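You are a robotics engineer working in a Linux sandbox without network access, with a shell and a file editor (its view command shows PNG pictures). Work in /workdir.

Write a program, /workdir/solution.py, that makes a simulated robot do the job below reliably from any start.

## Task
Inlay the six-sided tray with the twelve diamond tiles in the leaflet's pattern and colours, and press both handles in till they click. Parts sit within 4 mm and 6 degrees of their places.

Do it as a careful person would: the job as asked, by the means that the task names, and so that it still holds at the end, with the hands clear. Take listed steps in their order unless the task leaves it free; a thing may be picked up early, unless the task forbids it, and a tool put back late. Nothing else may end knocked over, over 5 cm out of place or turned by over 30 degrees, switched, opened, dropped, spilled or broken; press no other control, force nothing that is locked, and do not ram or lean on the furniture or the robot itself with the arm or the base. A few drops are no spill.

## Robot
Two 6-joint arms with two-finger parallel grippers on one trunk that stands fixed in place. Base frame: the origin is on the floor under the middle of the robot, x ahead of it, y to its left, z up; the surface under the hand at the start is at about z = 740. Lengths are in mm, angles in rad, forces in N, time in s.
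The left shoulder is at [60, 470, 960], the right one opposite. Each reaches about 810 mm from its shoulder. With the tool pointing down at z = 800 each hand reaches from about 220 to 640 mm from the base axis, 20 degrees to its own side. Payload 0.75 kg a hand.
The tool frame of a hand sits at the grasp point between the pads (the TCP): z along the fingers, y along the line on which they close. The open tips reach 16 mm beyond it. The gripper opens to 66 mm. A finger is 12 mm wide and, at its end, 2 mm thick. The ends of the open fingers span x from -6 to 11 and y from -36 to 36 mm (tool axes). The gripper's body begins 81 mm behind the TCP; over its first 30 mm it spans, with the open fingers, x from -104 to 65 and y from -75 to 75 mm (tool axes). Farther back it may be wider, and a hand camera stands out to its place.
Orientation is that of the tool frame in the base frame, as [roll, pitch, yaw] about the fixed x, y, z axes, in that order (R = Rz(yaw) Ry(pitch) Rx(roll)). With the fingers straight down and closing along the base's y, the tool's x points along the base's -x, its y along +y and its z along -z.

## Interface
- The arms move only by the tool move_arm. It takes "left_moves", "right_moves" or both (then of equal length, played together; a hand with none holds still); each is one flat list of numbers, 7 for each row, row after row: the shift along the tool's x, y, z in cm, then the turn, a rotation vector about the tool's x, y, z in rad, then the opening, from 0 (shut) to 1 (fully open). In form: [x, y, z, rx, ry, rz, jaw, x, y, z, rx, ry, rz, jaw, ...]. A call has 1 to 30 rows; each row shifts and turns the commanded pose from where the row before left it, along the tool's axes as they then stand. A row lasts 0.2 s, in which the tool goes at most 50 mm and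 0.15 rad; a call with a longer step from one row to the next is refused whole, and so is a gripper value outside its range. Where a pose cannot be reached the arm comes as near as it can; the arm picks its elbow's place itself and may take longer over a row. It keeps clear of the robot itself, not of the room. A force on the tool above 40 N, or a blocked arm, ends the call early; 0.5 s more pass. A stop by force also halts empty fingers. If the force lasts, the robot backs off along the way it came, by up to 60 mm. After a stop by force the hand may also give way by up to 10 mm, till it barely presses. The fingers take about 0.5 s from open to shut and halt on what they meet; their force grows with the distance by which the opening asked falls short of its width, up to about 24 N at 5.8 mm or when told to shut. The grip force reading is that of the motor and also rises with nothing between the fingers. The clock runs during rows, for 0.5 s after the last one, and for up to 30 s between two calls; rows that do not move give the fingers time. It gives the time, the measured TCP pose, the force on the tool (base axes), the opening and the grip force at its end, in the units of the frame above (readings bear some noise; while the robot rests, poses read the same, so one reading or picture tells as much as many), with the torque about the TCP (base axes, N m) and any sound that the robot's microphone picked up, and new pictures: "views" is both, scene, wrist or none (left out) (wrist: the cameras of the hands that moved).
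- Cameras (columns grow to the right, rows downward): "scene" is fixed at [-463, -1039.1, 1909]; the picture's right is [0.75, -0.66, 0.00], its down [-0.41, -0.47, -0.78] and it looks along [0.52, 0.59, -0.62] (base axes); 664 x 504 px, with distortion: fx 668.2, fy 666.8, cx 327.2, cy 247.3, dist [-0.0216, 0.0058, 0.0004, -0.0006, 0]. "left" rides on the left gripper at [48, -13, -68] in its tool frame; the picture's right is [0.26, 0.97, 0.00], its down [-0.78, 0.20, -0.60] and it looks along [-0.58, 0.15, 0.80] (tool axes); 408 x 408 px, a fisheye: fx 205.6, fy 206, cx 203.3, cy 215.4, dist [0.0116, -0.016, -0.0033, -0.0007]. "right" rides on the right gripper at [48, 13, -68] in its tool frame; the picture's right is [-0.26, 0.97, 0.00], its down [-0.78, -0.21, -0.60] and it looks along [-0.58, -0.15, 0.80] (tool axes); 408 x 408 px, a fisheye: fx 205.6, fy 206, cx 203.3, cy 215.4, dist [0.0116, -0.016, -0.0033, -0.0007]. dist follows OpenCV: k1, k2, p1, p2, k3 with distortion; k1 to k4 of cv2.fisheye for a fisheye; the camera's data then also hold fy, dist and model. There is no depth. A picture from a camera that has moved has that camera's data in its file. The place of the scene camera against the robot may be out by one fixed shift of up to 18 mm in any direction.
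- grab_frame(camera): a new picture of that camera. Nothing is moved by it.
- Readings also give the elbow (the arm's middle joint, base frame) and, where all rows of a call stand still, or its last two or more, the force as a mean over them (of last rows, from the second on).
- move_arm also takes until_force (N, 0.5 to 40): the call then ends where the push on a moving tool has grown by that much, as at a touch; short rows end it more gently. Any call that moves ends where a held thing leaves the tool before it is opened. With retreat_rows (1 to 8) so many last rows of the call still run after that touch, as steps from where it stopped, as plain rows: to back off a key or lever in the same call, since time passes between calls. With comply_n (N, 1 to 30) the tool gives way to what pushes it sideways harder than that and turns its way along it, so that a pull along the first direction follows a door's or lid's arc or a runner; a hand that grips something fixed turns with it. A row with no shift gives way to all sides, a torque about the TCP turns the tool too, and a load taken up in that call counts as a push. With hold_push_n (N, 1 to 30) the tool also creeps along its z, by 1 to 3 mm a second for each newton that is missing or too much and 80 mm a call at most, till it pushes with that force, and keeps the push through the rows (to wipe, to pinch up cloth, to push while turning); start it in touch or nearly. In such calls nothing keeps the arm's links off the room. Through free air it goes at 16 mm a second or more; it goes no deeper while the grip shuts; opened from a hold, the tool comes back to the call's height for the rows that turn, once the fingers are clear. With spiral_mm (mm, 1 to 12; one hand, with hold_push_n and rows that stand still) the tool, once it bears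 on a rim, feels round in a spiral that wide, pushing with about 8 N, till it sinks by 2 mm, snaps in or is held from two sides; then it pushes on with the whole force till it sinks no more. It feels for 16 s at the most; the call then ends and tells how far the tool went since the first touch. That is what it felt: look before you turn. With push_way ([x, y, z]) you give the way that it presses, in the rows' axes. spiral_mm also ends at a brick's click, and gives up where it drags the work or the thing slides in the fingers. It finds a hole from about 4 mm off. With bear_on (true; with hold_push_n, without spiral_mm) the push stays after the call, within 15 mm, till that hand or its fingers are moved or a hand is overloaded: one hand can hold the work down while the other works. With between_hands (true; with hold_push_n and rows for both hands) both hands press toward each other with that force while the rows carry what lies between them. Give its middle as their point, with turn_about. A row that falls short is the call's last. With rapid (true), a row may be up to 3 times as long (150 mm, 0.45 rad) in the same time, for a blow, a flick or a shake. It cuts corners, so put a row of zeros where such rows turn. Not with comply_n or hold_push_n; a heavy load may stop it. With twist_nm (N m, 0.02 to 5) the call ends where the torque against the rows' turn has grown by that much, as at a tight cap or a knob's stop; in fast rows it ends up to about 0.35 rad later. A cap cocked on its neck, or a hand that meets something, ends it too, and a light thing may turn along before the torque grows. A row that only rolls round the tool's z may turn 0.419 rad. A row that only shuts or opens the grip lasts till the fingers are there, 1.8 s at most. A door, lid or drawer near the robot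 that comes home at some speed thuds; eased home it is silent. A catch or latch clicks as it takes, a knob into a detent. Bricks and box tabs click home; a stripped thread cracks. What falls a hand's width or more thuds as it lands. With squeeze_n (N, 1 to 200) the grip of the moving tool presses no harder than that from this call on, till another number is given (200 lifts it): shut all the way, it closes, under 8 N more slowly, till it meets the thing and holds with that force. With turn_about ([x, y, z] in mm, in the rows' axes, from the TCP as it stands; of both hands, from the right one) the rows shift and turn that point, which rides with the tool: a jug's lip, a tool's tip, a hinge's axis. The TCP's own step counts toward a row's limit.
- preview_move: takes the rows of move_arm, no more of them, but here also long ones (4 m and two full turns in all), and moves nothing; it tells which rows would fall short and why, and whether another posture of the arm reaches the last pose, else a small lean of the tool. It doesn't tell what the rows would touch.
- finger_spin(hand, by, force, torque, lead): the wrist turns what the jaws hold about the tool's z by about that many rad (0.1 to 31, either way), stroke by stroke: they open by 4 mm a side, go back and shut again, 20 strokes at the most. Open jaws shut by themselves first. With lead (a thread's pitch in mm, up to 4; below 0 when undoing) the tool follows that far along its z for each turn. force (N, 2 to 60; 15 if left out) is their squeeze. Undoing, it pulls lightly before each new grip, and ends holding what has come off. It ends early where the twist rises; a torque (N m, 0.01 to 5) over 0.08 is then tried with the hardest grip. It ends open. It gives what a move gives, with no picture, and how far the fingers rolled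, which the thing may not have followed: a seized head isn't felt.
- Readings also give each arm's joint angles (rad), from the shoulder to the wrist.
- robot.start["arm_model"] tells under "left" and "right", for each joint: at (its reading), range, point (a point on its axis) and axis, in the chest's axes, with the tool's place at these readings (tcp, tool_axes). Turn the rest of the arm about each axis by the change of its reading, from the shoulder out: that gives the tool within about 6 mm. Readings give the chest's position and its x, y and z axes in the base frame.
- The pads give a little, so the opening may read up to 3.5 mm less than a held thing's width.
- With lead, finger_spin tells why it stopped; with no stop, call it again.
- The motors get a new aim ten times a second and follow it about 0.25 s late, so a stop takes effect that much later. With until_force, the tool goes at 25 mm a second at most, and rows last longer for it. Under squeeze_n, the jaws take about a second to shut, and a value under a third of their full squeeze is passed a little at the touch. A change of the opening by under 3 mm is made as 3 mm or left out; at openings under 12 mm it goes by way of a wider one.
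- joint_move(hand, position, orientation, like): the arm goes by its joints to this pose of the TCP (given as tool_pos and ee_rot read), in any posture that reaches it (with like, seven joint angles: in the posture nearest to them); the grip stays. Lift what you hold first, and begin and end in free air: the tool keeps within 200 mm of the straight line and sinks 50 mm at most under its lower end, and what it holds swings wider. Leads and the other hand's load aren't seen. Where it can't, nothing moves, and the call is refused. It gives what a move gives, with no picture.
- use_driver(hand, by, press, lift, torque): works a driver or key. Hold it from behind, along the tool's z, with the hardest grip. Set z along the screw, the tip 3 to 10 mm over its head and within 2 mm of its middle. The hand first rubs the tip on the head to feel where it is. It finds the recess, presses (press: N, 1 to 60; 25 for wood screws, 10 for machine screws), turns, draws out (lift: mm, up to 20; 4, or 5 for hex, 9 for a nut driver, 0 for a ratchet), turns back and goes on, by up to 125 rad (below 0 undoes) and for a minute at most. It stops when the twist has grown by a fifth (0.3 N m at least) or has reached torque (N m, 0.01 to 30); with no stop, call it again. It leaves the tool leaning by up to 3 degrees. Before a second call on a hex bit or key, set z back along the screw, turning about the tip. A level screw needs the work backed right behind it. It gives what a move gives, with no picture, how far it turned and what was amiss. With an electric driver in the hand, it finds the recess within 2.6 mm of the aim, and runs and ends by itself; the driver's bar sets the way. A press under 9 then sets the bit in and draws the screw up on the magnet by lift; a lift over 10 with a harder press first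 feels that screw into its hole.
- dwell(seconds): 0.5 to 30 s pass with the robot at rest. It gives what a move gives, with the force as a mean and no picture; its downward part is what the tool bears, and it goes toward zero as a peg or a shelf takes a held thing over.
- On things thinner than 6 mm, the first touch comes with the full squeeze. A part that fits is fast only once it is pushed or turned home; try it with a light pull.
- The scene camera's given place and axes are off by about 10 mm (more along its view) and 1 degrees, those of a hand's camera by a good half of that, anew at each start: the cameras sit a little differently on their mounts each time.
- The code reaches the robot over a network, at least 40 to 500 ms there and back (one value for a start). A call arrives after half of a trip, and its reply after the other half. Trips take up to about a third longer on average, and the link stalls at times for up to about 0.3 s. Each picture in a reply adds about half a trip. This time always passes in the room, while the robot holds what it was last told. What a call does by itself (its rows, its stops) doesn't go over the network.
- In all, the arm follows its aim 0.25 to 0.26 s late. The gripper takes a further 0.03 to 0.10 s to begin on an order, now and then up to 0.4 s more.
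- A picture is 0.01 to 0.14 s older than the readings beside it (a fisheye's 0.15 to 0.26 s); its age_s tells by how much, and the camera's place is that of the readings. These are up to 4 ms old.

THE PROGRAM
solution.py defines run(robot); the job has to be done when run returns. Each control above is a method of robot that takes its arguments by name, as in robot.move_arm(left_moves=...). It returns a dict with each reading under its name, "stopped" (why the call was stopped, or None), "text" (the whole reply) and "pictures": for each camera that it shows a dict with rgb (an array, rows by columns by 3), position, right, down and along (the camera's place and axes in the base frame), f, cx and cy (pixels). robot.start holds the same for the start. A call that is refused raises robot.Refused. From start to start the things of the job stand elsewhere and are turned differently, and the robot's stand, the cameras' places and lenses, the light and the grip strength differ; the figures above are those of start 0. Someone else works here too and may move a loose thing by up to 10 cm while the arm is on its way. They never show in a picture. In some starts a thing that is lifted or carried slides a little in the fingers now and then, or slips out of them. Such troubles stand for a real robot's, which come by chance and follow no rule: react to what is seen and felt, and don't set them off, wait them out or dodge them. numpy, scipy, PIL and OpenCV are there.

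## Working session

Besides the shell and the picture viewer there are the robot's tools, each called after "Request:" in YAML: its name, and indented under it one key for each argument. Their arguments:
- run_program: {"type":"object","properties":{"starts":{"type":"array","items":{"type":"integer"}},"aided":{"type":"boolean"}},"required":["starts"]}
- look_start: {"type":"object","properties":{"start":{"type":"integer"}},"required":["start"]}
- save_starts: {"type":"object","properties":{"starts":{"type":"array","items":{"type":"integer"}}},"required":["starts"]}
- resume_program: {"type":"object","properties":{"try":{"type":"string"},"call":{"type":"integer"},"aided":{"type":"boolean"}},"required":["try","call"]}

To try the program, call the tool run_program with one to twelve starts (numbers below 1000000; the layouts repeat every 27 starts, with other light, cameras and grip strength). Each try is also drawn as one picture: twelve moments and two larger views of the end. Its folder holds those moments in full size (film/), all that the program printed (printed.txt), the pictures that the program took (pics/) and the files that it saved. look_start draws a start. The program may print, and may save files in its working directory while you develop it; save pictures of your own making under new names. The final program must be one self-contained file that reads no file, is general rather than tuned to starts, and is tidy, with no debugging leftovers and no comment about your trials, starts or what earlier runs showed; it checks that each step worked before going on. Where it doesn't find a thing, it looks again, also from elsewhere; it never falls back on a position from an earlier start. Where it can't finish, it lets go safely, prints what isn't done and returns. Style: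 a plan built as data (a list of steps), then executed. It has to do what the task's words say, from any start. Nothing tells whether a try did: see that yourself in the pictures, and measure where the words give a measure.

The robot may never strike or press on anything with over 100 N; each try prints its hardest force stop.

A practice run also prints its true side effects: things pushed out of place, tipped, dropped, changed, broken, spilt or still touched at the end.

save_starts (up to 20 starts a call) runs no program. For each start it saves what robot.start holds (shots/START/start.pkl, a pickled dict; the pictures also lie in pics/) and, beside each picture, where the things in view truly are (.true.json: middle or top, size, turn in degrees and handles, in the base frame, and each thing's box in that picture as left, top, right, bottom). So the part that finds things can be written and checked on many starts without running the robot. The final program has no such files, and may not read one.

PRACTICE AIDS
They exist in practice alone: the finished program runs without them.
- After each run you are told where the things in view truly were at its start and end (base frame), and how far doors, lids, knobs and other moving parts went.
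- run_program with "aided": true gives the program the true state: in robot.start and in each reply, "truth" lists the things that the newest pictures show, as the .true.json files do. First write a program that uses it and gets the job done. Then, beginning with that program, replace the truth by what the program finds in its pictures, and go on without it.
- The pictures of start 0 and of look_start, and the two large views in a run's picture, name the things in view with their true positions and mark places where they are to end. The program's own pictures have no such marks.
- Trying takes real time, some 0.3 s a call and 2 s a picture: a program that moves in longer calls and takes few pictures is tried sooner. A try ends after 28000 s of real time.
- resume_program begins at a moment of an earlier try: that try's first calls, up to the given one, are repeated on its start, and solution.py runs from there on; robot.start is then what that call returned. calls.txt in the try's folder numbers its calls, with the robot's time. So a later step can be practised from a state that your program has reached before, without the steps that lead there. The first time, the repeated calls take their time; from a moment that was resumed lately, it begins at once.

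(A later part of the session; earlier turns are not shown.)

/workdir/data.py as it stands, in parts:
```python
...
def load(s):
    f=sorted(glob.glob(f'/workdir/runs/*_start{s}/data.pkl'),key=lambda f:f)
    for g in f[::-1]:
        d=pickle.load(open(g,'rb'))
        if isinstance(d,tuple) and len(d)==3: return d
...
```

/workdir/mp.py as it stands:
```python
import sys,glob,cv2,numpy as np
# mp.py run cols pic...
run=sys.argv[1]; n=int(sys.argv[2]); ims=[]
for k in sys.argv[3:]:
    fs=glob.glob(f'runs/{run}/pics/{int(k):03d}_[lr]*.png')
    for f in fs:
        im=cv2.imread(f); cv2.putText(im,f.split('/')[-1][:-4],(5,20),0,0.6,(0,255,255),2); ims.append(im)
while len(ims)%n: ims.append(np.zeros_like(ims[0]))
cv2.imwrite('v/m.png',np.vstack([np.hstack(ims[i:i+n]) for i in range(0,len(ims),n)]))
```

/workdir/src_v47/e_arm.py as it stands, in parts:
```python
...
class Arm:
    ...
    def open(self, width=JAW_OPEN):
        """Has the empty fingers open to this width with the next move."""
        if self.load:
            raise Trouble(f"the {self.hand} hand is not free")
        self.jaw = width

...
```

Request:
run_program:
  starts: [236,237,238,239,240,241,242,243,244,245,246,247]

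```text
start 236: the program ran to its end; ended at 1998 s after 853 calls; force stops 0; side effects: none; picture: runs/052_start236/film.png
truly, at the start (base frame, mm): cream diamond tile middle [350.0, 257.0, 761.0], turned -86.0 degrees; cream diamond tile middle [560.0, -173.0, 761.0], turned -90.0 degrees; cream diamond tile middle [448.0, 377.0, 761.0], turned -88.0 degrees; cream diamond tile middle [448.0, -327.0, 761.0], turned -93.0 degrees; green diamond tile middle [438.0, -207.0, 761.0], turned -95.0 degrees; green diamond tile middle [522.0, 421.0, 761.0], turned 94.0 degrees; green diamond tile middle [576.0, -400.0, 761.0], turned 3.0 degrees; green diamond tile middle [339.0, 380.0, 761.0], turned 7.0 degrees; blue diamond tile middle [633.0, 446.0, 761.0], turned 18.0 degrees; blue diamond tile middle [350.0, -207.0, 761.0], turned -93.0 degrees; blue diamond tile middle [438.0, 257.0, 761.0], turned -86.0 degrees; blue diamond tile middle [333.0, -364.0, 761.0], turned -100.0 degrees; brass handle middle [715.0, 317.0, 747.0], turned -10.0 degrees; brass handle middle [610.0, -305.0, 781.0], turned 0.0 degrees; six-sided tray middle [495.0, 25.0, 765.0], turned -90.0 degrees; inlay carrying board middle [475.0, 25.0, 753.0], turned -90.0 degrees
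truly, at the end (base frame, mm): cream diamond tile middle [580.0, 25.0, 769.0], turned 90.0 degrees; cream diamond tile middle [496.0, -24.0, 769.0], turned -90.0 degrees; cream diamond tile middle [411.0, 26.0, 769.0], turned 90.0 degrees; cream diamond tile middle [497.0, 74.0, 769.0], turned 90.0 degrees; green diamond tile middle [538.0, -48.0, 769.0], turned -150.0 degrees; green diamond tile middle [454.0, 99.0, 769.0], turned 30.0 degrees; green diamond tile middle [455.0, 2.0, 769.0], turned 30.0 degrees; green diamond tile middle [539.0, 49.0, 769.0], turned -150.0 degrees; blue diamond tile middle [538.0, 1.0, 769.0], turned -30.0 degrees; blue diamond tile middle [453.0, -48.0, 769.0], turned -30.0 degrees; blue diamond tile middle [538.0, 99.0, 769.0], turned 150.0 degrees; blue diamond tile middle [453.0, 50.0, 769.0], turned -29.0 degrees; brass handle middle [799.0, 350.0, 747.0], turned -9.0 degrees; brass handle middle [496.0, 150.0, 789.0], turned -90.0 degrees
press the left handle in: a handle has gone from its place
find the loose things again: not found: handle
press the left handle in: the handle has turned too far in the fingers
find the loose things again: not found: handle
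press the right handle in: no brass part can be brought to its place
find the loose things again: not found: handle
press the right handle in: no brass part can be brought to its place
find the loose things again: not found: handle
press the right handle in: no brass part can be brought to its place
find the loose things again: not found: handle
Not done: press the right handle in

start 237: the program ran to its end; ended at 1411 s after 669 calls; force stops 0; side effects: none; picture: runs/052_start237/film.png
truly, at the start (base frame, mm): cream diamond tile middle [400.0, 257.0, 761.0], turned -86.0 degrees; cream diamond tile middle [620.0, -186.0, 761.0], turned -125.0 degrees; cream diamond tile middle [488.0, 428.0, 761.0], turned -96.0 degrees; cream diamond tile middle [498.0, -327.0, 761.0], turned -93.0 degrees; green diamond tile middle [488.0, -207.0, 761.0], turned -95.0 degrees; green diamond tile middle [595.0, 219.0, 761.0], turned -168.0 degrees; green diamond tile middle [586.0, -327.0, 761.0], turned -93.0 degrees; green diamond tile middle [385.0, 422.0, 761.0], turned -6.0 degrees; blue diamond tile middle [586.0, 377.0, 761.0], turned -88.0 degrees; blue diamond tile middle [370.0, -219.0, 761.0], turned 146.0 degrees; blue diamond tile middle [488.0, 257.0, 761.0], turned -86.0 degrees; blue diamond tile middle [368.0, -390.0, 761.0], turned -125.0 degrees; brass handle middle [660.0, 355.0, 781.0], turned 0.0 degrees; brass handle middle [692.0, -391.0, 762.0], turned 94.0 degrees; six-sided tray middle [545.0, 25.0, 765.0], turned -90.0 degrees; inlay carrying board middle [525.0, 25.0, 753.0], turned -90.0 degrees
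truly, at the end (base frame, mm): cream diamond tile middle [632.0, 30.0, 769.0], turned -89.0 degrees; cream diamond tile middle [550.0, -20.0, 769.0], turned -89.0 degrees; cream diamond tile middle [466.0, 27.0, 769.0], turned 91.0 degrees; cream diamond tile middle [549.0, 78.0, 769.0], turned 91.0 degrees; green diamond tile middle [592.0, -44.0, 769.0], turned -149.0 degrees; green diamond tile middle [508.0, 101.0, 769.0], turned -149.0 degrees; green diamond tile middle [508.0, 4.0, 769.0], turned 31.0 degrees; green diamond tile middle [591.0, 54.0, 769.0], turned -149.0 degrees; blue diamond tile middle [591.0, 5.0, 769.0], turned 150.0 degrees; blue diamond tile middle [509.0, -45.0, 769.0], turned -29.0 degrees; blue diamond tile middle [590.0, 102.0, 769.0], turned 151.0 degrees; blue diamond tile middle [508.0, 53.0, 769.0], turned -29.0 degrees; brass handle middle [549.0, 153.0, 789.0], turned -89.0 degrees; brass handle middle [553.0, -96.0, 789.0], turned -89.0 degrees
press the right handle in: the handle has turned too far in the fingers
Done.

start 238: the program ran to its end; ended at 1221 s after 570 calls; force stops 0; side effects: none; picture: runs/052_start238/film.png
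truly, at the start (base frame, mm): cream diamond tile middle [350.0, 307.0, 761.0], turned -86.0 degrees; cream diamond tile middle [526.0, -157.0, 761.0], turned -95.0 degrees; cream diamond tile middle [454.0, 493.0, 761.0], turned 83.0 degrees; cream diamond tile middle [448.0, -277.0, 761.0], turned -93.0 degrees; green diamond tile middle [438.0, -157.0, 761.0], turned -95.0 degrees; green diamond tile middle [526.0, 307.0, 761.0], turned -88.0 degrees; green diamond tile middle [522.0, -307.0, 761.0], turned 92.0 degrees; green diamond tile middle [355.0, 520.0, 756.0], turned 133.0 degrees; blue diamond tile middle [600.0, 508.0, 760.0], turned -64.0 degrees; blue diamond tile middle [350.0, -157.0, 761.0], turned -93.0 degrees; blue diamond tile middle [438.0, 307.0, 761.0], turned -86.0 degrees; blue diamond tile middle [343.0, -286.0, 761.0], turned 93.0 degrees; brass handle middle [661.0, 380.0, 755.0], turned 6.0 degrees; brass handle middle [609.0, -135.0, 762.0], turned -167.0 degrees; six-sided tray middle [495.0, 75.0, 765.0], turned -90.0 degrees; inlay carrying board middle [475.0, 75.0, 753.0], turned -90.0 degrees
truly, at the end (base frame, mm): cream diamond tile middle [581.0, 75.0, 769.0], turned 90.0 degrees; cream diamond tile middle [497.0, 26.0, 769.0], turned -90.0 degrees; cream diamond tile middle [411.0, 75.0, 769.0], turned -90.0 degrees; cream diamond tile middle [497.0, 123.0, 769.0], turned -90.0 degrees; green diamond tile middle [539.0, 2.0, 769.0], turned -150.0 degrees; green diamond tile middle [454.0, 148.0, 769.0], turned -150.0 degrees; green diamond tile middle [454.0, 49.0, 769.0], turned -150.0 degrees; green diamond tile middle [539.0, 99.0, 769.0], turned -150.0 degrees; blue diamond tile middle [454.0, 1.0, 769.0],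 turned 150.0 degrees; blue diamond tile middle [539.0, 51.0, 769.0], turned -30.0 degrees; blue diamond tile middle [538.0, 148.0, 769.0], turned -30.0 degrees; blue diamond tile middle [454.0, 99.0, 769.0], turned -29.0 degrees; brass handle middle [495.0, 199.0, 789.0], turned 90.0 degrees; brass handle middle [496.0, -50.0, 789.0], turned -90.0 degrees
Done.

start 239: the program ran to its end; ended at 1456 s after 692 calls; force stops 0; side effects: none; picture: runs/052_start239/film.png
truly, at the start (base frame, mm): cream diamond tile middle [350.0, 207.0, 761.0], turned -86.0 degrees; cream diamond tile middle [526.0, -257.0, 761.0], turned -95.0 degrees; cream diamond tile middle [506.0, 355.0, 761.0], turned 140.0 degrees; cream diamond tile middle [662.0, -309.0, 757.0], turned 137.0 degrees; green diamond tile middle [438.0, -257.0, 761.0], turned -95.0 degrees; green diamond tile middle [526.0, 207.0, 761.0], turned -88.0 degrees; green diamond tile middle [536.0, -377.0, 761.0], turned -93.0 degrees; green diamond tile middle [360.0, 327.0, 761.0], turned -86.0 degrees; blue diamond tile middle [634.0, 401.0, 761.0], turned 104.0 degrees; blue diamond tile middle [325.0, -254.0, 761.0], turned 122.0 degrees; blue diamond tile middle [438.0, 207.0, 761.0], turned -86.0 degrees; blue diamond tile middle [446.0, -412.0, 761.0], turned -78.0 degrees; brass handle middle [649.0, 227.0, 757.0], turned 63.0 degrees; brass handle middle [623.0, -420.0, 762.0], turned -59.0 degrees; six-sided tray middle [495.0, -25.0, 765.0], turned -90.0 degrees; inlay carrying board middle [475.0, -25.0, 753.0], turned -90.0 degrees
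truly, at the end (base frame, mm): cream diamond tile middle [579.0, -27.0, 769.0], turned 89.0 degrees; cream diamond tile middle [410.0, -23.0, 769.0], turned -91.0 degrees; cream diamond tile middle [496.0, 23.0, 769.0], turned 89.0 degrees; cream diamond tile middle [493.0, -74.0, 769.0], turned -91.0 degrees; green diamond tile middle [538.0, -2.0, 769.0], turned 29.0 degrees; green diamond tile middle [452.0, -47.0, 769.0], turned 29.0 degrees; green diamond tile middle [535.0, -99.0, 769.0], turned 30.0 degrees; green diamond tile middle [453.0, 49.0, 769.0], turned 29.0 degrees; blue diamond tile middle [453.0, 1.0, 769.0], turned -31.0 degrees; blue diamond tile middle [537.0, -50.0, 769.0], turned -31.0 degrees; blue diamond tile middle [538.0, 47.0, 769.0], turned -31.0 degrees; blue diamond tile middle [451.0, -98.0, 769.0], turned 149.0 degrees; brass handle middle [497.0, 99.0, 789.0], turned 89.0 degrees; brass handle middle [492.0, -149.0, 789.0], turned -91.0 degrees
lay the tile at 0 degrees: a move was stopped: stopped in row 10 (right hand): the held thing left the tool; the commanded pose is now the measured one
press the right handle in: the handle has turned too far in the fingers
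Done.

start 240: the program ran to its end; ended at 1651 s after 778 calls; force stops 0; side effects: none; picture: runs/052_start240/film.png
truly, at the start (base frame, mm): cream diamond tile middle [409.0, 155.0, 761.0], turned -99.0 degrees; cream diamond tile middle [626.0, -257.0, 761.0], turned -95.0 degrees; cream diamond tile middle [548.0, 327.0, 761.0], turned -88.0 degrees; cream diamond tile middle [548.0, -377.0, 761.0], turned -93.0 degrees; green diamond tile middle [538.0, -257.0, 761.0], turned -95.0 degrees; green diamond tile middle [626.0, 207.0, 761.0], turned -88.0 degrees; green diamond tile middle [636.0, -377.0, 761.0], turned -93.0 degrees; green diamond tile middle [455.0, 410.0, 760.0], turned -102.0 degrees; blue diamond tile middle [636.0, 327.0, 761.0], turned -88.0 degrees; blue diamond tile middle [428.0, -234.0, 761.0], turned -114.0 degrees; blue diamond tile middle [538.0, 207.0, 761.0], turned -86.0 degrees; blue diamond tile middle [439.0, -418.0, 761.0], turned -41.0 degrees; brass handle middle [710.0, 305.0, 781.0], turned 0.0 degrees; brass handle middle [727.0, -416.0, 762.0], turned -64.0 degrees; inlay carrying board middle [575.0, -25.0, 753.0], turned -90.0 degrees; six-sided tray middle [595.0, -25.0, 765.0], turned -90.0 degrees
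truly, at the end (base frame, mm): cream diamond tile middle [598.0, -79.0, 769.0], turned -91.0 degrees; cream diamond tile middle [681.0, -32.0, 769.0], turned -91.0 degrees; cream diamond tile middle [599.0, 18.0, 769.0], turned 89.0 degrees; cream diamond tile middle [516.0, -30.0, 769.0], turned 89.0 degrees; green diamond tile middle [638.0, -105.0, 769.0], turned 29.0 degrees; green diamond tile middle [557.0, -54.0, 769.0], turned -151.0 degrees; green diamond tile middle [640.0, -7.0, 769.0], turned 29.0 degrees; green diamond tile middle [558.0, 42.0, 769.0], turned 29.0 degrees; blue diamond tile middle [558.0, -6.0, 769.0], turned -31.0 degrees; blue diamond tile middle [556.0, -102.0, 769.0], turned -31.0 degrees; blue diamond tile middle [641.0, 42.0, 769.0], turned -31.0 degrees; blue diamond tile middle [640.0, -55.0, 769.0], turned 149.0 degrees; brass handle middle [602.0, 93.0, 789.0], turned -91.0 degrees; brass handle middle [599.0, -155.0, 789.0], turned -91.0 degrees
lay the tile at -60 degrees: a move was stopped: stopped in row 25 (right hand): the held thing left the tool; the commanded pose is now the measured one
press the left handle in: the handle does not stand on its lug
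Done.

start 241: the program ran to its end; ended at 1688 s after 825 calls; force stops 0; side effects: none; picture: runs/052_start241/film.png
truly, at the start (base frame, mm): cream diamond tile middle [368.0, 178.0, 761.0], turned -39.0 degrees; cream diamond tile middle [643.0, -281.0, 761.0], turned -28.0 degrees; cream diamond tile middle [366.0, 2.0, 761.0], turned 98.0 degrees; cream diamond tile middle [475.0, -489.0, 761.0], turned 10.0 degrees; green diamond tile middle [483.0, -364.0, 761.0], turned -90.0 degrees; green diamond tile middle [500.0, 313.0, 761.0], turned -67.0 degrees; green diamond tile middle [595.0, -493.0, 761.0], turned -108.0 degrees; green diamond tile middle [374.0, 346.0, 761.0], turned 74.0 degrees; blue diamond tile middle [586.0, 142.0, 761.0], turned 102.0 degrees; blue diamond tile middle [358.0, -281.0, 761.0], turned -71.0 degrees; blue diamond tile middle [479.0, 140.0, 761.0], turned -107.0 degrees; blue diamond tile middle [366.0, -434.0, 761.0], turned 66.0 degrees; brass handle middle [687.0, 343.0, 753.0], turned 52.0 degrees; brass handle middle [692.0, -510.0, 753.0], turned -31.0 degrees; inlay carrying board middle [525.0, -75.0, 753.0], turned -90.0 degrees; six-sided tray middle [545.0, -75.0, 765.0], turned -90.0 degrees
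truly, at the end (base frame, mm): cream diamond tile middle [549.0, -118.0, 769.0], turned 90.0 degrees; cream diamond tile middle [632.0, -70.0, 769.0], turned 90.0 degrees; cream diamond tile middle [466.0, -70.0, 769.0], turned 90.0 degrees; cream diamond tile middle [549.0, -22.0, 769.0], turned -90.0 degrees; green diamond tile middle [508.0, 2.0, 769.0], turned -150.0 degrees; green diamond tile middle [590.0, -47.0, 769.0], turned 30.0 degrees; green diamond tile middle [590.0, -144.0, 769.0], turned 30.0 degrees; green diamond tile middle [507.0, -94.0, 769.0], turned -150.0 degrees; blue diamond tile middle [508.0, -46.0, 769.0], turned 150.0 degrees; blue diamond tile middle [507.0, -142.0, 769.0], turned 150.0 degrees; blue diamond tile middle [590.0, 3.0, 769.0], turned 150.0 degrees; blue diamond tile middle [590.0, -94.0, 769.0], turned 150.0 degrees; brass handle middle [551.0, 54.0, 789.0], turned 90.0 degrees; brass handle middle [550.0, -195.0, 789.0], turned -90.0 degrees
press the left handle in: the handle has turned too far in the fingers
Done.

start 242: the program ran to its end; ended at 1075 s after 536 calls; force stops 0; side effects: none; picture: runs/052_start242/film.png
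truly, at the start (base frame, mm): cream diamond tile middle [350.0, 207.0, 761.0], turned -86.0 degrees; cream diamond tile middle [526.0, -257.0, 761.0], turned -95.0 degrees; cream diamond tile middle [448.0, 327.0, 761.0], turned -88.0 degrees; cream diamond tile middle [448.0, -377.0, 761.0], turned -93.0 degrees; green diamond tile middle [438.0, -257.0, 761.0], turned -95.0 degrees; green diamond tile middle [526.0, 207.0, 761.0], turned -88.0 degrees; green diamond tile middle [548.0, -389.0, 761.0], turned 71.0 degrees; green diamond tile middle [360.0, 327.0, 761.0], turned -86.0 degrees; blue diamond tile middle [536.0, 327.0, 761.0], turned -88.0 degrees; blue diamond tile middle [329.0, -298.0, 761.0], turned -68.0 degrees; blue diamond tile middle [436.0, 188.0, 761.0], turned 109.0 degrees; blue diamond tile middle [338.0, -421.0, 761.0], turned 162.0 degrees; brass handle middle [664.0, 335.0, 754.0], turned 6.0 degrees; brass handle middle [646.0, -407.0, 758.0], turned 56.0 degrees; six-sided tray middle [495.0, -25.0, 765.0], turned -90.0 degrees; inlay carrying board middle [475.0, -25.0, 753.0], turned -90.0 degrees
truly, at the end (base frame, mm): cream diamond tile middle [494.0, -74.0, 769.0], turned 90.0 degrees; cream diamond tile middle [579.0, -25.0, 769.0], turned -90.0 degrees; cream diamond tile middle [496.0, 23.0, 769.0], turned 90.0 degrees; cream diamond tile middle [410.0, -25.0, 769.0], turned 90.0 degrees; green diamond tile middle [537.0, -98.0, 769.0], turned 30.0 degrees; green diamond tile middle [453.0, 49.0, 769.0], turned 30.0 degrees; green diamond tile middle [538.0, -1.0, 769.0], turned -150.0 degrees; green diamond tile middle [453.0, -49.0, 769.0], turned 30.0 degrees; blue diamond tile middle [537.0, 48.0, 769.0],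 turned 150.0 degrees; blue diamond tile middle [452.0, -98.0, 769.0], turned 150.0 degrees; blue diamond tile middle [452.0, 1.0, 769.0], turned -30.0 degrees; blue diamond tile middle [538.0, -49.0, 769.0], turned -30.0 degrees; brass handle middle [495.0, 100.0, 789.0], turned 90.0 degrees; brass handle middle [494.0, -149.0, 789.0], turned -90.0 degrees
Done.

start 243: the program ran to its end; ended at 1362 s after 674 calls; force stops 0; side effects: none; picture: runs/052_start243/film.png
truly, at the start (base frame, mm): cream diamond tile middle [373.0, 282.0, 761.0], turned -39.0 degrees; cream diamond tile middle [622.0, -187.0, 761.0], turned 108.0 degrees; cream diamond tile middle [498.0, 377.0, 761.0], turned -88.0 degrees; cream diamond tile middle [498.0, -327.0, 761.0], turned -93.0 degrees; green diamond tile middle [488.0, -207.0, 761.0], turned -95.0 degrees; green diamond tile middle [576.0, 257.0, 761.0], turned -88.0 degrees; green diamond tile middle [601.0, -372.0, 761.0], turned 160.0 degrees; green diamond tile middle [378.0, 438.0, 761.0], turned -128.0 degrees; blue diamond tile middle [586.0, 377.0, 761.0], turned -88.0 degrees; blue diamond tile middle [394.0, -186.0, 761.0], turned 77.0 degrees; blue diamond tile middle [488.0, 257.0, 761.0], turned -86.0 degrees; blue diamond tile middle [381.0, -381.0, 761.0], turned 27.0 degrees; brass handle middle [698.0, 417.0, 762.0], turned -156.0 degrees; brass handle middle [714.0, -334.0, 753.0], turned 0.0 degrees; six-sided tray middle [545.0, 25.0, 765.0], turned -90.0 degrees; inlay carrying board middle [525.0, 25.0, 753.0], turned -90.0 degrees
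truly, at the end (base frame, mm): cream diamond tile middle [633.0, 25.0, 769.0], turned 90.0 degrees; cream diamond tile middle [551.0, 73.0, 769.0], turned 90.0 degrees; cream diamond tile middle [467.0, 24.0, 769.0], turned 90.0 degrees; cream diamond tile middle [551.0, -24.0, 769.0], turned 90.0 degrees; green diamond tile middle [592.0, -49.0, 769.0], turned -150.0 degrees; green diamond tile middle [509.0, 97.0, 769.0], turned -150.0 degrees; green diamond tile middle [509.0, 0.0, 769.0], turned 30.0 degrees; green diamond tile middle [592.0, 49.0, 769.0], turned 30.0 degrees; blue diamond tile middle [592.0, 98.0, 769.0], turned 150.0 degrees; blue diamond tile middle [509.0, -48.0, 769.0], turned 150.0 degrees; blue diamond tile middle [592.0, 1.0, 769.0], turned 150.0 degrees; blue diamond tile middle [509.0, 49.0, 769.0], turned -30.0 degrees; brass handle middle [551.0, 149.0, 789.0], turned 90.0 degrees; brass handle middle [553.0, -100.0, 789.0], turned 90.0 degrees
Done.

start 244: the program ran to its end; ended at 1381 s after 613 calls; force stops 0; side effects: none; picture: runs/052_start244/film.png
truly, at the start (base frame, mm): cream diamond tile middle [411.0, 244.0, 761.0], turned 55.0 degrees; cream diamond tile middle [626.0, -207.0, 761.0], turned -95.0 degrees; cream diamond tile middle [548.0, 377.0, 761.0], turned -88.0 degrees; cream diamond tile middle [548.0, -327.0, 761.0], turned -93.0 degrees; green diamond tile middle [538.0, -207.0, 761.0], turned -95.0 degrees; green diamond tile middle [626.0, 257.0, 761.0], turned -88.0 degrees; green diamond tile middle [636.0, -327.0, 761.0], turned -93.0 degrees; green diamond tile middle [460.0, 377.0, 761.0], turned -86.0 degrees; blue diamond tile middle [636.0, 377.0, 761.0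], turned -88.0 degrees; blue diamond tile middle [418.0, -55.0, 761.0], turned 86.0 degrees; blue diamond tile middle [538.0, 257.0, 761.0], turned -86.0 degrees; blue diamond tile middle [441.0, -339.0, 761.0], turned -10.0 degrees; brass handle middle [741.0, 281.0, 762.0], turned 125.0 degrees; brass handle middle [708.0, -196.0, 762.0], turned -155.0 degrees; inlay carrying board middle [575.0, 25.0, 753.0], turned -90.0 degrees; six-sided tray middle [595.0, 25.0, 765.0], turned -90.0 degrees
truly, at the end (base frame, mm): cream diamond tile middle [681.0, 22.0, 769.0], turned -90.0 degrees; cream diamond tile middle [598.0, -26.0, 769.0], turned -90.0 degrees; cream diamond tile middle [516.0, 22.0, 769.0], turned 90.0 degrees; cream diamond tile middle [599.0, 70.0, 769.0], turned 90.0 degrees; green diamond tile middle [639.0, -52.0, 769.0], turned -150.0 degrees; green diamond tile middle [557.0, 94.0, 769.0], turned -150.0 degrees; green diamond tile middle [557.0, -2.0, 769.0], turned 30.0 degrees; green diamond tile middle [640.0, 46.0, 769.0], turned 30.0 degrees; blue diamond tile middle [640.0, -2.0, 769.0], turned 150.0 degrees; blue diamond tile middle [557.0, -50.0, 769.0], turned -30.0 degrees; blue diamond tile middle [640.0, 95.0, 769.0], turned 150.0 degrees; blue diamond tile middle [557.0, 46.0, 769.0], turned 150.0 degrees; brass handle middle [600.0, 146.0, 789.0], turned 90.0 degrees; brass handle middle [600.0, -103.0, 789.0], turned -90.0 degrees
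press the left handle in: a move was stopped: stopped in row 9 (left hand): the held thing left the tool; the commanded pose is now the measured one
Done.

start 245: the program ran to its end; ended at 1191 s after 590 calls; force stops 0; side effects: none; picture: runs/052_start245/film.png
truly, at the start (base frame, mm): cream diamond tile middle [333.0, 234.0, 761.0], turned -159.0 degrees; cream diamond tile middle [526.0, -257.0, 761.0], turned -95.0 degrees; cream diamond tile middle [448.0, 327.0, 761.0], turned -88.0 degrees; cream diamond tile middle [448.0, -377.0, 761.0], turned -93.0 degrees; green diamond tile middle [438.0, -257.0, 761.0], turned -95.0 degrees; green diamond tile middle [595.0, 200.0, 761.0], turned 77.0 degrees; green diamond tile middle [539.0, -459.0, 760.0], turned -95.0 degrees; green diamond tile middle [334.0, 379.0, 761.0], turned -37.0 degrees; blue diamond tile middle [536.0, 327.0, 761.0], turned -88.0 degrees; blue diamond tile middle [328.0, -225.0, 761.0], turned -90.0 degrees; blue diamond tile middle [438.0, 207.0, 761.0], turned -86.0 degrees; blue diamond tile middle [342.0, -428.0, 761.0], turned 13.0 degrees; brass handle middle [687.0, 334.0, 747.0], turned 177.0 degrees; brass handle middle [604.0, -241.0, 762.0], turned -17.0 degrees; six-sided tray middle [495.0, -25.0, 765.0], turned -90.0 degrees; inlay carrying board middle [475.0, -25.0, 753.0], turned -90.0 degrees
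truly, at the end (base frame, mm): cream diamond tile middle [495.0, -75.0, 769.0], turned 91.0 degrees; cream diamond tile middle [580.0, -25.0, 769.0], turned -90.0 degrees; cream diamond tile middle [496.0, 22.0, 769.0], turned 90.0 degrees; cream diamond tile middle [410.0, -26.0, 769.0], turned 90.0 degrees; green diamond tile middle [538.0, -99.0, 769.0], turned 30.0 degrees; green diamond tile middle [453.0, -51.0, 769.0], turned 31.0 degrees; green diamond tile middle [538.0, -1.0, 769.0], turned 30.0 degrees; green diamond tile middle [452.0, 48.0, 769.0], turned -150.0 degrees; blue diamond tile middle [453.0, 0.0, 769.0], turned 150.0 degrees; blue diamond tile middle [454.0, -99.0, 769.0], turned -30.0 degrees; blue diamond tile middle [537.0, 48.0, 769.0], turned -30.0 degrees; blue diamond tile middle [538.0, -49.0, 769.0], turned 150.0 degrees; brass handle middle [494.0, 99.0, 789.0], turned 90.0 degrees; brass handle middle [496.0, -150.0, 789.0], turned -90.0 degrees
press the left handle in: the handle does not stand on its lug
Done.

start 246: the program ran to its end; ended at 1815 s after 857 calls; force stops 0; side effects: none; picture: runs/052_start246/film.png
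truly, at the start (base frame, mm): cream diamond tile middle [418.0, 305.0, 761.0], turned 123.0 degrees; cream diamond tile middle [626.0, -157.0, 761.0], turned -95.0 degrees; cream diamond tile middle [548.0, 427.0, 761.0], turned -88.0 degrees; cream diamond tile middle [544.0, -300.0, 761.0], turned 80.0 degrees; green diamond tile middle [551.0, -131.0, 761.0], turned 90.0 degrees; green diamond tile middle [626.0, 307.0, 761.0], turned -88.0 degrees; green diamond tile middle [622.0, -307.0, 761.0], turned 90.0 degrees; green diamond tile middle [460.0, 427.0, 761.0], turned -86.0 degrees; blue diamond tile middle [636.0, 427.0, 761.0], turned -88.0 degrees; blue diamond tile middle [435.0, -144.0, 761.0], turned 83.0 degrees; blue diamond tile middle [538.0, 307.0, 761.0], turned -86.0 degrees; blue diamond tile middle [460.0, -277.0, 761.0], turned -95.0 degrees; brass handle middle [710.0, 405.0, 781.0], turned 0.0 degrees; brass handle middle [756.0, -218.0, 758.0], turned 2.0 degrees; inlay carrying board middle [575.0, 75.0, 753.0], turned -90.0 degrees; six-sided tray middle [595.0, 75.0, 765.0], turned -90.0 degrees
truly, at the end (base frame, mm): cream diamond tile middle [684.0, 70.0, 769.0], turned -91.0 degrees; cream diamond tile middle [600.0, 23.0, 769.0], turned -91.0 degrees; cream diamond tile middle [518.0, 73.0, 769.0], turned 89.0 degrees; cream diamond tile middle [602.0, 120.0, 769.0], turned -91.0 degrees; green diamond tile middle [559.0, 48.0, 769.0], turned 29.0 degrees; green diamond tile middle [561.0, 145.0, 769.0], turned -151.0 degrees; green diamond tile middle [640.0, -3.0, 769.0], turned -151.0 degrees; green diamond tile middle [643.0, 95.0, 769.0], turned 29.0 degrees; blue diamond tile middle [642.0, 47.0, 769.0], turned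 -31.0 degrees; blue diamond tile middle [558.0, 0.0, 769.0], turned 149.0 degrees; blue diamond tile middle [644.0, 144.0, 769.0], turned 149.0 degrees; blue diamond tile middle [560.0, 96.0, 769.0], turned 149.0 degrees; brass handle middle [605.0, 196.0, 789.0], turned -91.0 degrees; brass handle middle [601.0, -53.0, 789.0], turned -91.0 degrees
lay the tile at -150 degrees: the tile does not lie flat in its slot
press the right handle in: the handle cannot be made out in the fingers
press the right handle in: the handle has turned too far in the fingers
Done.

start 247: the program ran to its end; ended at 1592 s after 721 calls; force stops 0; side effects: none; picture: runs/052_start247/film.png
truly, at the start (base frame, mm): cream diamond tile middle [450.0, 257.0, 761.0], turned -86.0 degrees; cream diamond tile middle [632.0, -190.0, 761.0], turned 88.0 degrees; cream diamond tile middle [548.0, 377.0, 761.0], turned -88.0 degrees; cream diamond tile middle [548.0, -327.0, 761.0], turned -93.0 degrees; green diamond tile middle [538.0, -207.0, 761.0], turned -95.0 degrees; green diamond tile middle [626.0, 257.0, 761.0], turned -88.0 degrees; green diamond tile middle [636.0, -327.0, 761.0], turned -93.0 degrees; green diamond tile middle [453.0, 416.0, 761.0], turned -98.0 degrees; blue diamond tile middle [636.0, 377.0, 761.0], turned -88.0 degrees; blue diamond tile middle [450.0, -207.0, 761.0], turned -93.0 degrees; blue diamond tile middle [540.0, 245.0, 761.0], turned 85.0 degrees; blue diamond tile middle [448.0, -417.0, 756.0], turned -19.0 degrees; brass handle middle [676.0, 395.0, 770.0], turned 48.0 degrees; brass handle middle [695.0, -459.0, 747.0], turned -87.0 degrees; inlay carrying board middle [575.0, 25.0, 753.0], turned -90.0 degrees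; six-sided tray middle [595.0, 25.0, 765.0], turned -90.0 degrees
truly, at the end (base frame, mm): cream diamond tile middle [681.0, 36.0, 769.0], turned -88.0 degrees; cream diamond tile middle [599.0, -14.0, 769.0], turned 92.0 degrees; cream diamond tile middle [515.0, 31.0, 769.0], turned 92.0 degrees; cream diamond tile middle [597.0, 82.0, 769.0], turned 92.0 degrees; green diamond tile middle [641.0, -39.0, 769.0], turned -148.0 degrees; green diamond tile middle [555.0, 105.0, 769.0], turned -148.0 degrees; green diamond tile middle [557.0, 9.0, 769.0], turned 32.0 degrees; green diamond tile middle [639.0, 59.0, 769.0], turned 32.0 degrees; blue diamond tile middle [556.0, 56.0, 769.0], turned 152.0 degrees; blue diamond tile middle [559.0, -39.0, 769.0], turned -28.0 degrees; blue diamond tile middle [638.0, 107.0, 769.0], turned 152.0 degrees; blue diamond tile middle [640.0, 11.0, 769.0], turned -28.0 degrees; brass handle middle [596.0, 158.0, 789.0], turned 92.0 degrees; brass handle middle [603.0, -91.0, 789.0], turned 92.0 degrees
press the left handle in: the handle has turned too far in the fingers
Done.
```

```bash
cd /workdir; python - <<'E'
import glob,json,re
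fs=sorted(glob.glob('runs/052_start236/pics/*_[lr]*.json'),key=lambda f:int(f.split('/')[-1].split('_')[0]))
for f in fs:
    n=int(f.split('/')[-1].split('_')[0])
    d=json.load(open(f))
    if 'left' in f and d['position'][0]>540 and d['position'][1]>200 and n<700: print(f.split('/')[-1][:-5].replace('left','L').replace('right','R'),[round(x) for x in d['position']],end='; ')
E
sed -n 235,307p src/f_find.py
```

```text
050_L [574, 379, 905]; 052_L [582, 518, 908]; 065_L [602, 290, 893]; 067_L [630, 428, 896]; 279_L [559, 449, 890]; 282_L [557, 449, 842]; 487_L [636, 288, 871]; 489_L [654, 281, 845]; 493_L [626, 375, 867]; 495_L [608, 268, 879]; 497_L [638, 408, 879]; 531_L [591, 426, 948]; 649_L [554, 374, 915]; 662_L [591, 425, 949]; 693_L [576, 318, 893]; 695_L [586, 315, 866];             sound = shallow < 4 and (x == 0 and depth > 3 or abs(x) == 20 and depth == 5.5)
            if sound or shallow < 4.6 and depth < 5:
                cost = 0.3 * (lean / 30) ** 2 + 0.1 * shallow + abs(x) / 50 + (0 if sound else 2 + 0.4 * shallow)
                grips.append(Grip(grip_pose(R, np.array([x, 0, 0]), rot_x(turn * DEG) @ -UP, depth), 12.0, 24, cost,
                                  sound and abs(turn) >= 40 and x == 0))
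    for turn, side, x, back in itertools.product(range(30, 181, 10), (1, -1), (HOLE_X, -HOLE_X), (1, -1)):
        R = rot_x(side * turn * DEG) @ tool_axes(back * math.pi / 2, 0)
        across = rot_x(side * math.pi / 2) @ -UP
        if 60 <= turn <= 120:
            T = grip_pose(R, np.array([x, 0, -16.5 - (90 - turn) / 12]), across, 5.0)
            grips.append(Grip(T, 2 * POST_RADIUS, 22, 0.6 + 0.3 * ((turn - 90) / 30) ** 2, False))
        for way, depth in ((R[:, 2], 5.0), (across, 6.2)):
            grips.append(Grip(grip_pose(R, np.array([x, 0, -28.5]), way, depth), 2 * COLLAR_RADIUS, 26, 2.0, False))
    return grips


class Handle(Thing):
    BALLS = np.array([(x, 0, 0, BAR_RADIUS + 0.4) for x in np.linspace(-46, 46, 24)] + [
        (x, 0, -z, radius) for x in (-HOLE_X, HOLE_X) for z, radius in
        [(z, POST_RADIUS) for z in range(6, 25, 4)] + [(28, COLLAR_RADIUS), (33, PEG_RADIUS), (36, PEG_RADIUS)]])
    POINTS, RADII, INSIDE = BALLS[:, :3], BALLS[:, 3], BALLS[:24, :3]
    SPINES = [(np.c_[np.linspace(-49, 49, 13), np.zeros((13, 2))], 0, BAR_RADIUS, 0.22),
              (np.array([(x, 0, -z) for x in (-HOLE_X, HOLE_X) for z in (11, 17, 23)]), 2, POST_RADIUS, 0.16),
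              (np.array([(x, 0, -28.5) for x in (-HOLE_X, HOLE_X)]), 2, COLLAR_RADIUS, 0.07)]
    BEYOND = np.array([(s * (BAR_HALF + d), 0, 0) for s in (1, -1) for d in (3.5, 5)])
    LYING, SEEDS = pose((0, 0, 6.2), rot_x(91.5 * DEG)), (18, 0.05, 90)
    LEAST_MET, LEAST_SHARE, SURE_SHARE, COLOUR_WEIGHT = 50, 0.52, 0.75, 100
    SLIP = (6, 1, 5, 22, 12, 3)
    GRIPS, CROSSING_COST = handle_grips(), 4        # one taken across makes the other change hands as well

    def __str__(self):
        return "handle"

    def parts(self):
        return [apply(self.T, part[::3]) for part in HANDLE_PARTS]

    def faces(self):
        return [at_height(hexagon(r * 0.95), r) + p for p, r in zip(apply(self.T, self.POINTS), self.RADII)]

    def solids(self):
        bar = prism(rectangle(-BAR_HALF, BAR_HALF, -BAR_RADIUS, BAR_RADIUS), -BAR_RADIUS, BAR_RADIUS)
        legs = [prism(hexagon(COLLAR_RADIUS) + [x, 0], -COLLAR_DEPTH, 0) for x in (-HOLE_X, HOLE_X)]
        return [placed(solid, self.T) for solid in [bar, *legs]]

    def match(self, views, poses):
        """How well each pose puts brass on the handle's rods and none beside them."""
        total = -0.1 * agreement(views, "brass", carried(poses, self.BEYOND))
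        for view, (spine, axis, radius, weight) in itertools.product(views, self.SPINES):
            middle = carried(poses, spine)
            across = unit(np.cross(poses[:, None, :3, axis], middle - view.T[:3, 3]))
            for sign, reach in ((1, radius - 1.8), (-1, radius + 2.5)):
                flanks = np.hstack([middle + reach * across, middle - reach * across])
                total += sign * weight * agreement([view], "brass", flanks)
        return total / len(views)

    @staticmethod
    def judge(view, edges, inner, outer):
        brass = view.evidence("brass")
        is_peg = edges[:, EDGE, None] >= FIRST_PEG
        return np.where(is_peg, 0.8, 0.6 + 0.4 * view.sample(inner, brass)) * (0.6 - 0.4 * view.sample(outer, brass))

    def fit(self, views, T, info, reaches=(6, 4, 2.5, 2), solids=()):
        return fit_edges(views, handle_edges, T, info, reaches, solids, self.judge)

    def guesses(self, views, place, relief):
        """The poses near a place that suit the colours in the views best, standing, leaning or lying."""
        def rate(poses):
            return self.match(views, poses)
        fans = [[pose(place, rot_z(yaw * DEG) @ rot_x(roll * DEG)) for yaw in range(first, first + 180, 12)]
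                for roll in (0, 60, 90, 125) for first in (-45, 135)]
        found = [search(rate, starts, (16, 16, 0, 2, 2, 8), 300, 7, self.rests(relief)) for starts in fans]
        found = [search(rate, [T], (3, 3, 4, 6, 6, 3), 200, 9) for T, _ in sorted(found, key=lambda f: -f[1])[:3]]
        return [T for T, rating in sorted(found, key=lambda f: -f[1]) if rating > max(f[1] for f in found) - 0.04]
```

View /workdir/runs/052_start236/film.png

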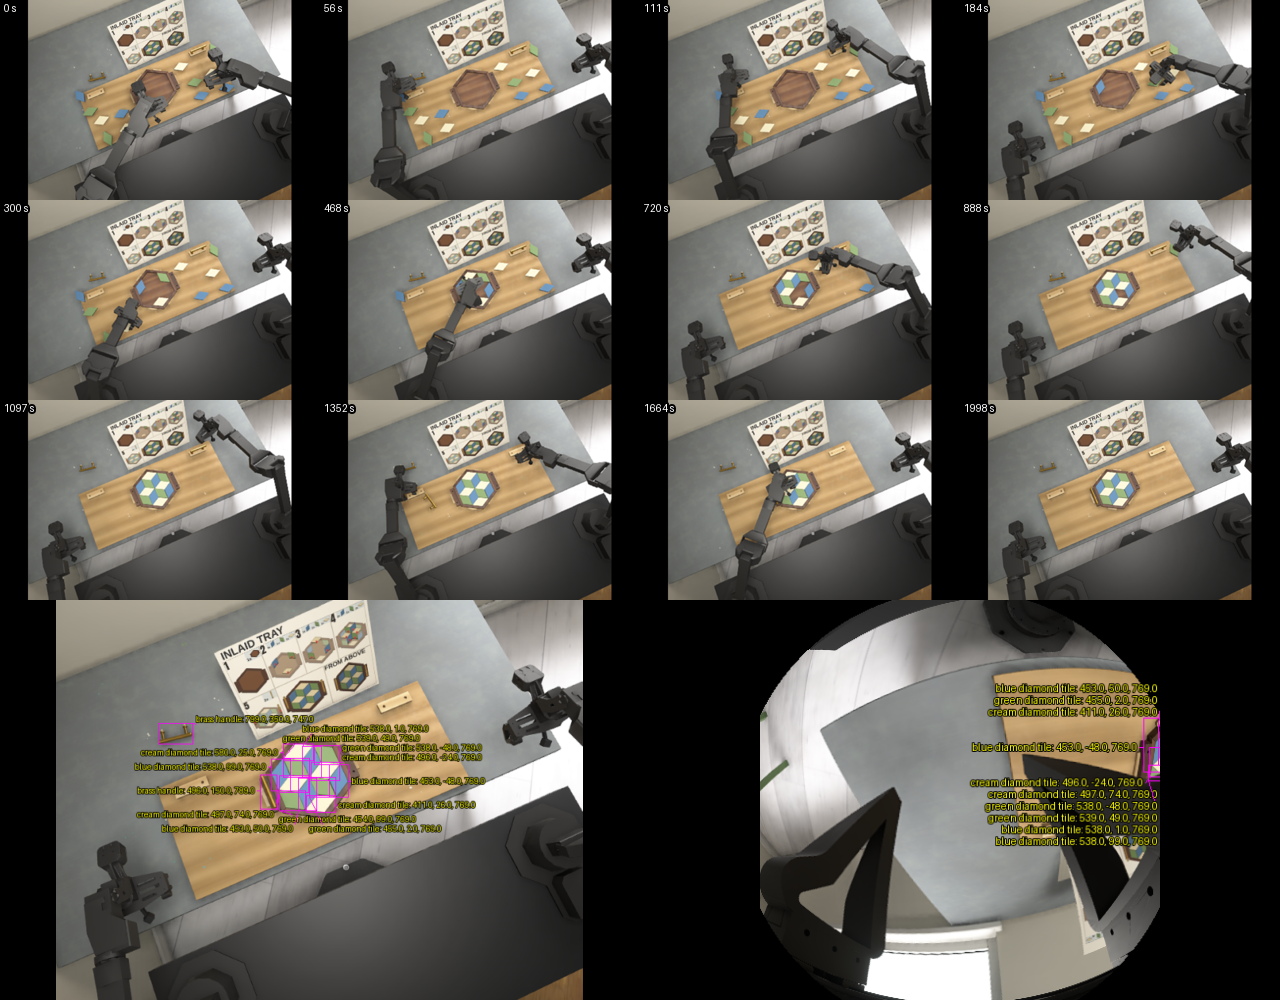

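```bash
cd /workdir && python mp.py 052_start236 3 487 489 493 495 497 531 && python -c "
import cv2; im=cv2.imread('v/m.png'); cv2.imwrite('v/m.png',cv2.resize(im,None,fx=1.0,fy=1.0,interpolation=cv2.INTER_AREA))"; sed -n 470,500p runs/052_start236/calls.txt | awk '{printf "%s:%s ",$1,$2}'; cat src/b_kin.py | sed -n 1,56p
```

```text
470:1037.5 471:1040.6 472:1041.6 473:1044.9 474:1045.9 475:1048.9 476:1049.9 477:1053.0 478:1054.0 479:1058.3 480:1061.1 481:1062.1 482:1067.2 483:1070.8 484:1071.8 485:1074.9 486:1075.9 487:1078.9 488:1079.9 489:1083.2 490:1084.2 491:1087.2 492:1088.2 493:1091.3 494:1092.3 495:1097.0 496:1098.0 497:1100.7 498:1101.7 499:1105.9 500:1106.9 
# ---------------------------------------------------------------- arm

UPPER_ARM = np.array([60.0, 0.0, 300.0])
FOREARM, HAND_LENGTH = 300.0, 199.7
JOINT_LOW = np.array([-3.05, -1.81, 0.20, -3.05, -1.83, -3.05])
JOINT_HIGH = np.array([3.05, 1.2217, 3.10, 3.05, 2.19, 3.05])


def shoulder(hand):
    return np.array([60.0, 470.0 * SIDE[hand], 960.0])


def forward(hand, q, frames=False):
    """Pose of the TCP; with frames also the joints' axes and a point on each."""
    R0 = rot_z(q[0])
    R2 = R0 @ rot_y(q[1] + q[2])
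    R3 = R2 @ rot_z(q[3])
    R = R3 @ rot_y(q[4]) @ rot_z(q[5])
    base = shoulder(hand)
    elbow = base + R0 @ rot_y(q[1]) @ UPPER_ARM
    wrist = elbow + FOREARM * R2[:, 2]
    T = pose(wrist + HAND_LENGTH * R[:, 2], R)
    if not frames:
        return T
    axes = np.array([UP, R0[:, 1], R0[:, 1], R2[:, 2], R3[:, 1], R[:, 2]])
    return T, axes, np.array([base, base, elbow, wrist, wrist, wrist])


def jacobian(hand, q, point=None):
    T, axes, points = forward(hand, q, True)
    point = T[:3, 3] if point is None else point
    return np.vstack([np.cross(axes, point - points).T, axes.T])


def inverse(hand, T, least_bend=0.0):
    """Joint angles for one pose or many, elbow up and wrist bent down; nan well beyond the arm's length."""
    w = T[..., :3, 3] - HAND_LENGTH * T[..., :3, 2] - shoulder(hand)
    upper, crook = np.linalg.norm(UPPER_ARM), math.atan2(UPPER_ARM[0], UPPER_ARM[2])
    fold = ((w ** 2).sum(-1) - upper ** 2 - FOREARM ** 2) / (2 * upper * FOREARM)
    bend = np.where(np.abs(fold) < 1.06, np.arccos(np.clip(fold, -1, math.cos(least_bend))), np.nan)
    waist = np.arctan2(w[..., 1], w[..., 0])
    first = (np.arctan2(np.hypot(w[..., 0], w[..., 1]), w[..., 2])
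             - np.arctan2(FOREARM * np.sin(bend), upper + FOREARM * np.cos(bend)))
    cw, sw, cp, sp = np.cos(waist), np.sin(waist), np.cos(first + bend), np.sin(first + bend)
    forearm = np.stack([cw * cp, sw * cp, -sp, -sw, cw, 0 * cw, cw * sp, sw * sp, cp], -1)
    M = forearm.reshape(w.shape + (3,)) @ T[..., :3, :3]
    return np.stack([waist, first - crook, bend + crook, np.arctan2(M[..., 1, 2], M[..., 0, 2]),
                     np.arccos(np.clip(M[..., 2, 2], -1, 1)), np.arctan2(M[..., 2, 1], -M[..., 2, 0])], -1)


def joint_room(q):
    """How far (rad) postures are from the joints' ends, a stretched elbow and a straight wrist."""
    ends = np.minimum(q - JOINT_LOW, JOINT_HIGH - q).min(-1)
    return np.nan_to_num(np.min([ends, (q[..., 2] - 0.35) * 0.35, (q[..., 4] - 0.15) * 0.6], 0), nan=-1.0)
```

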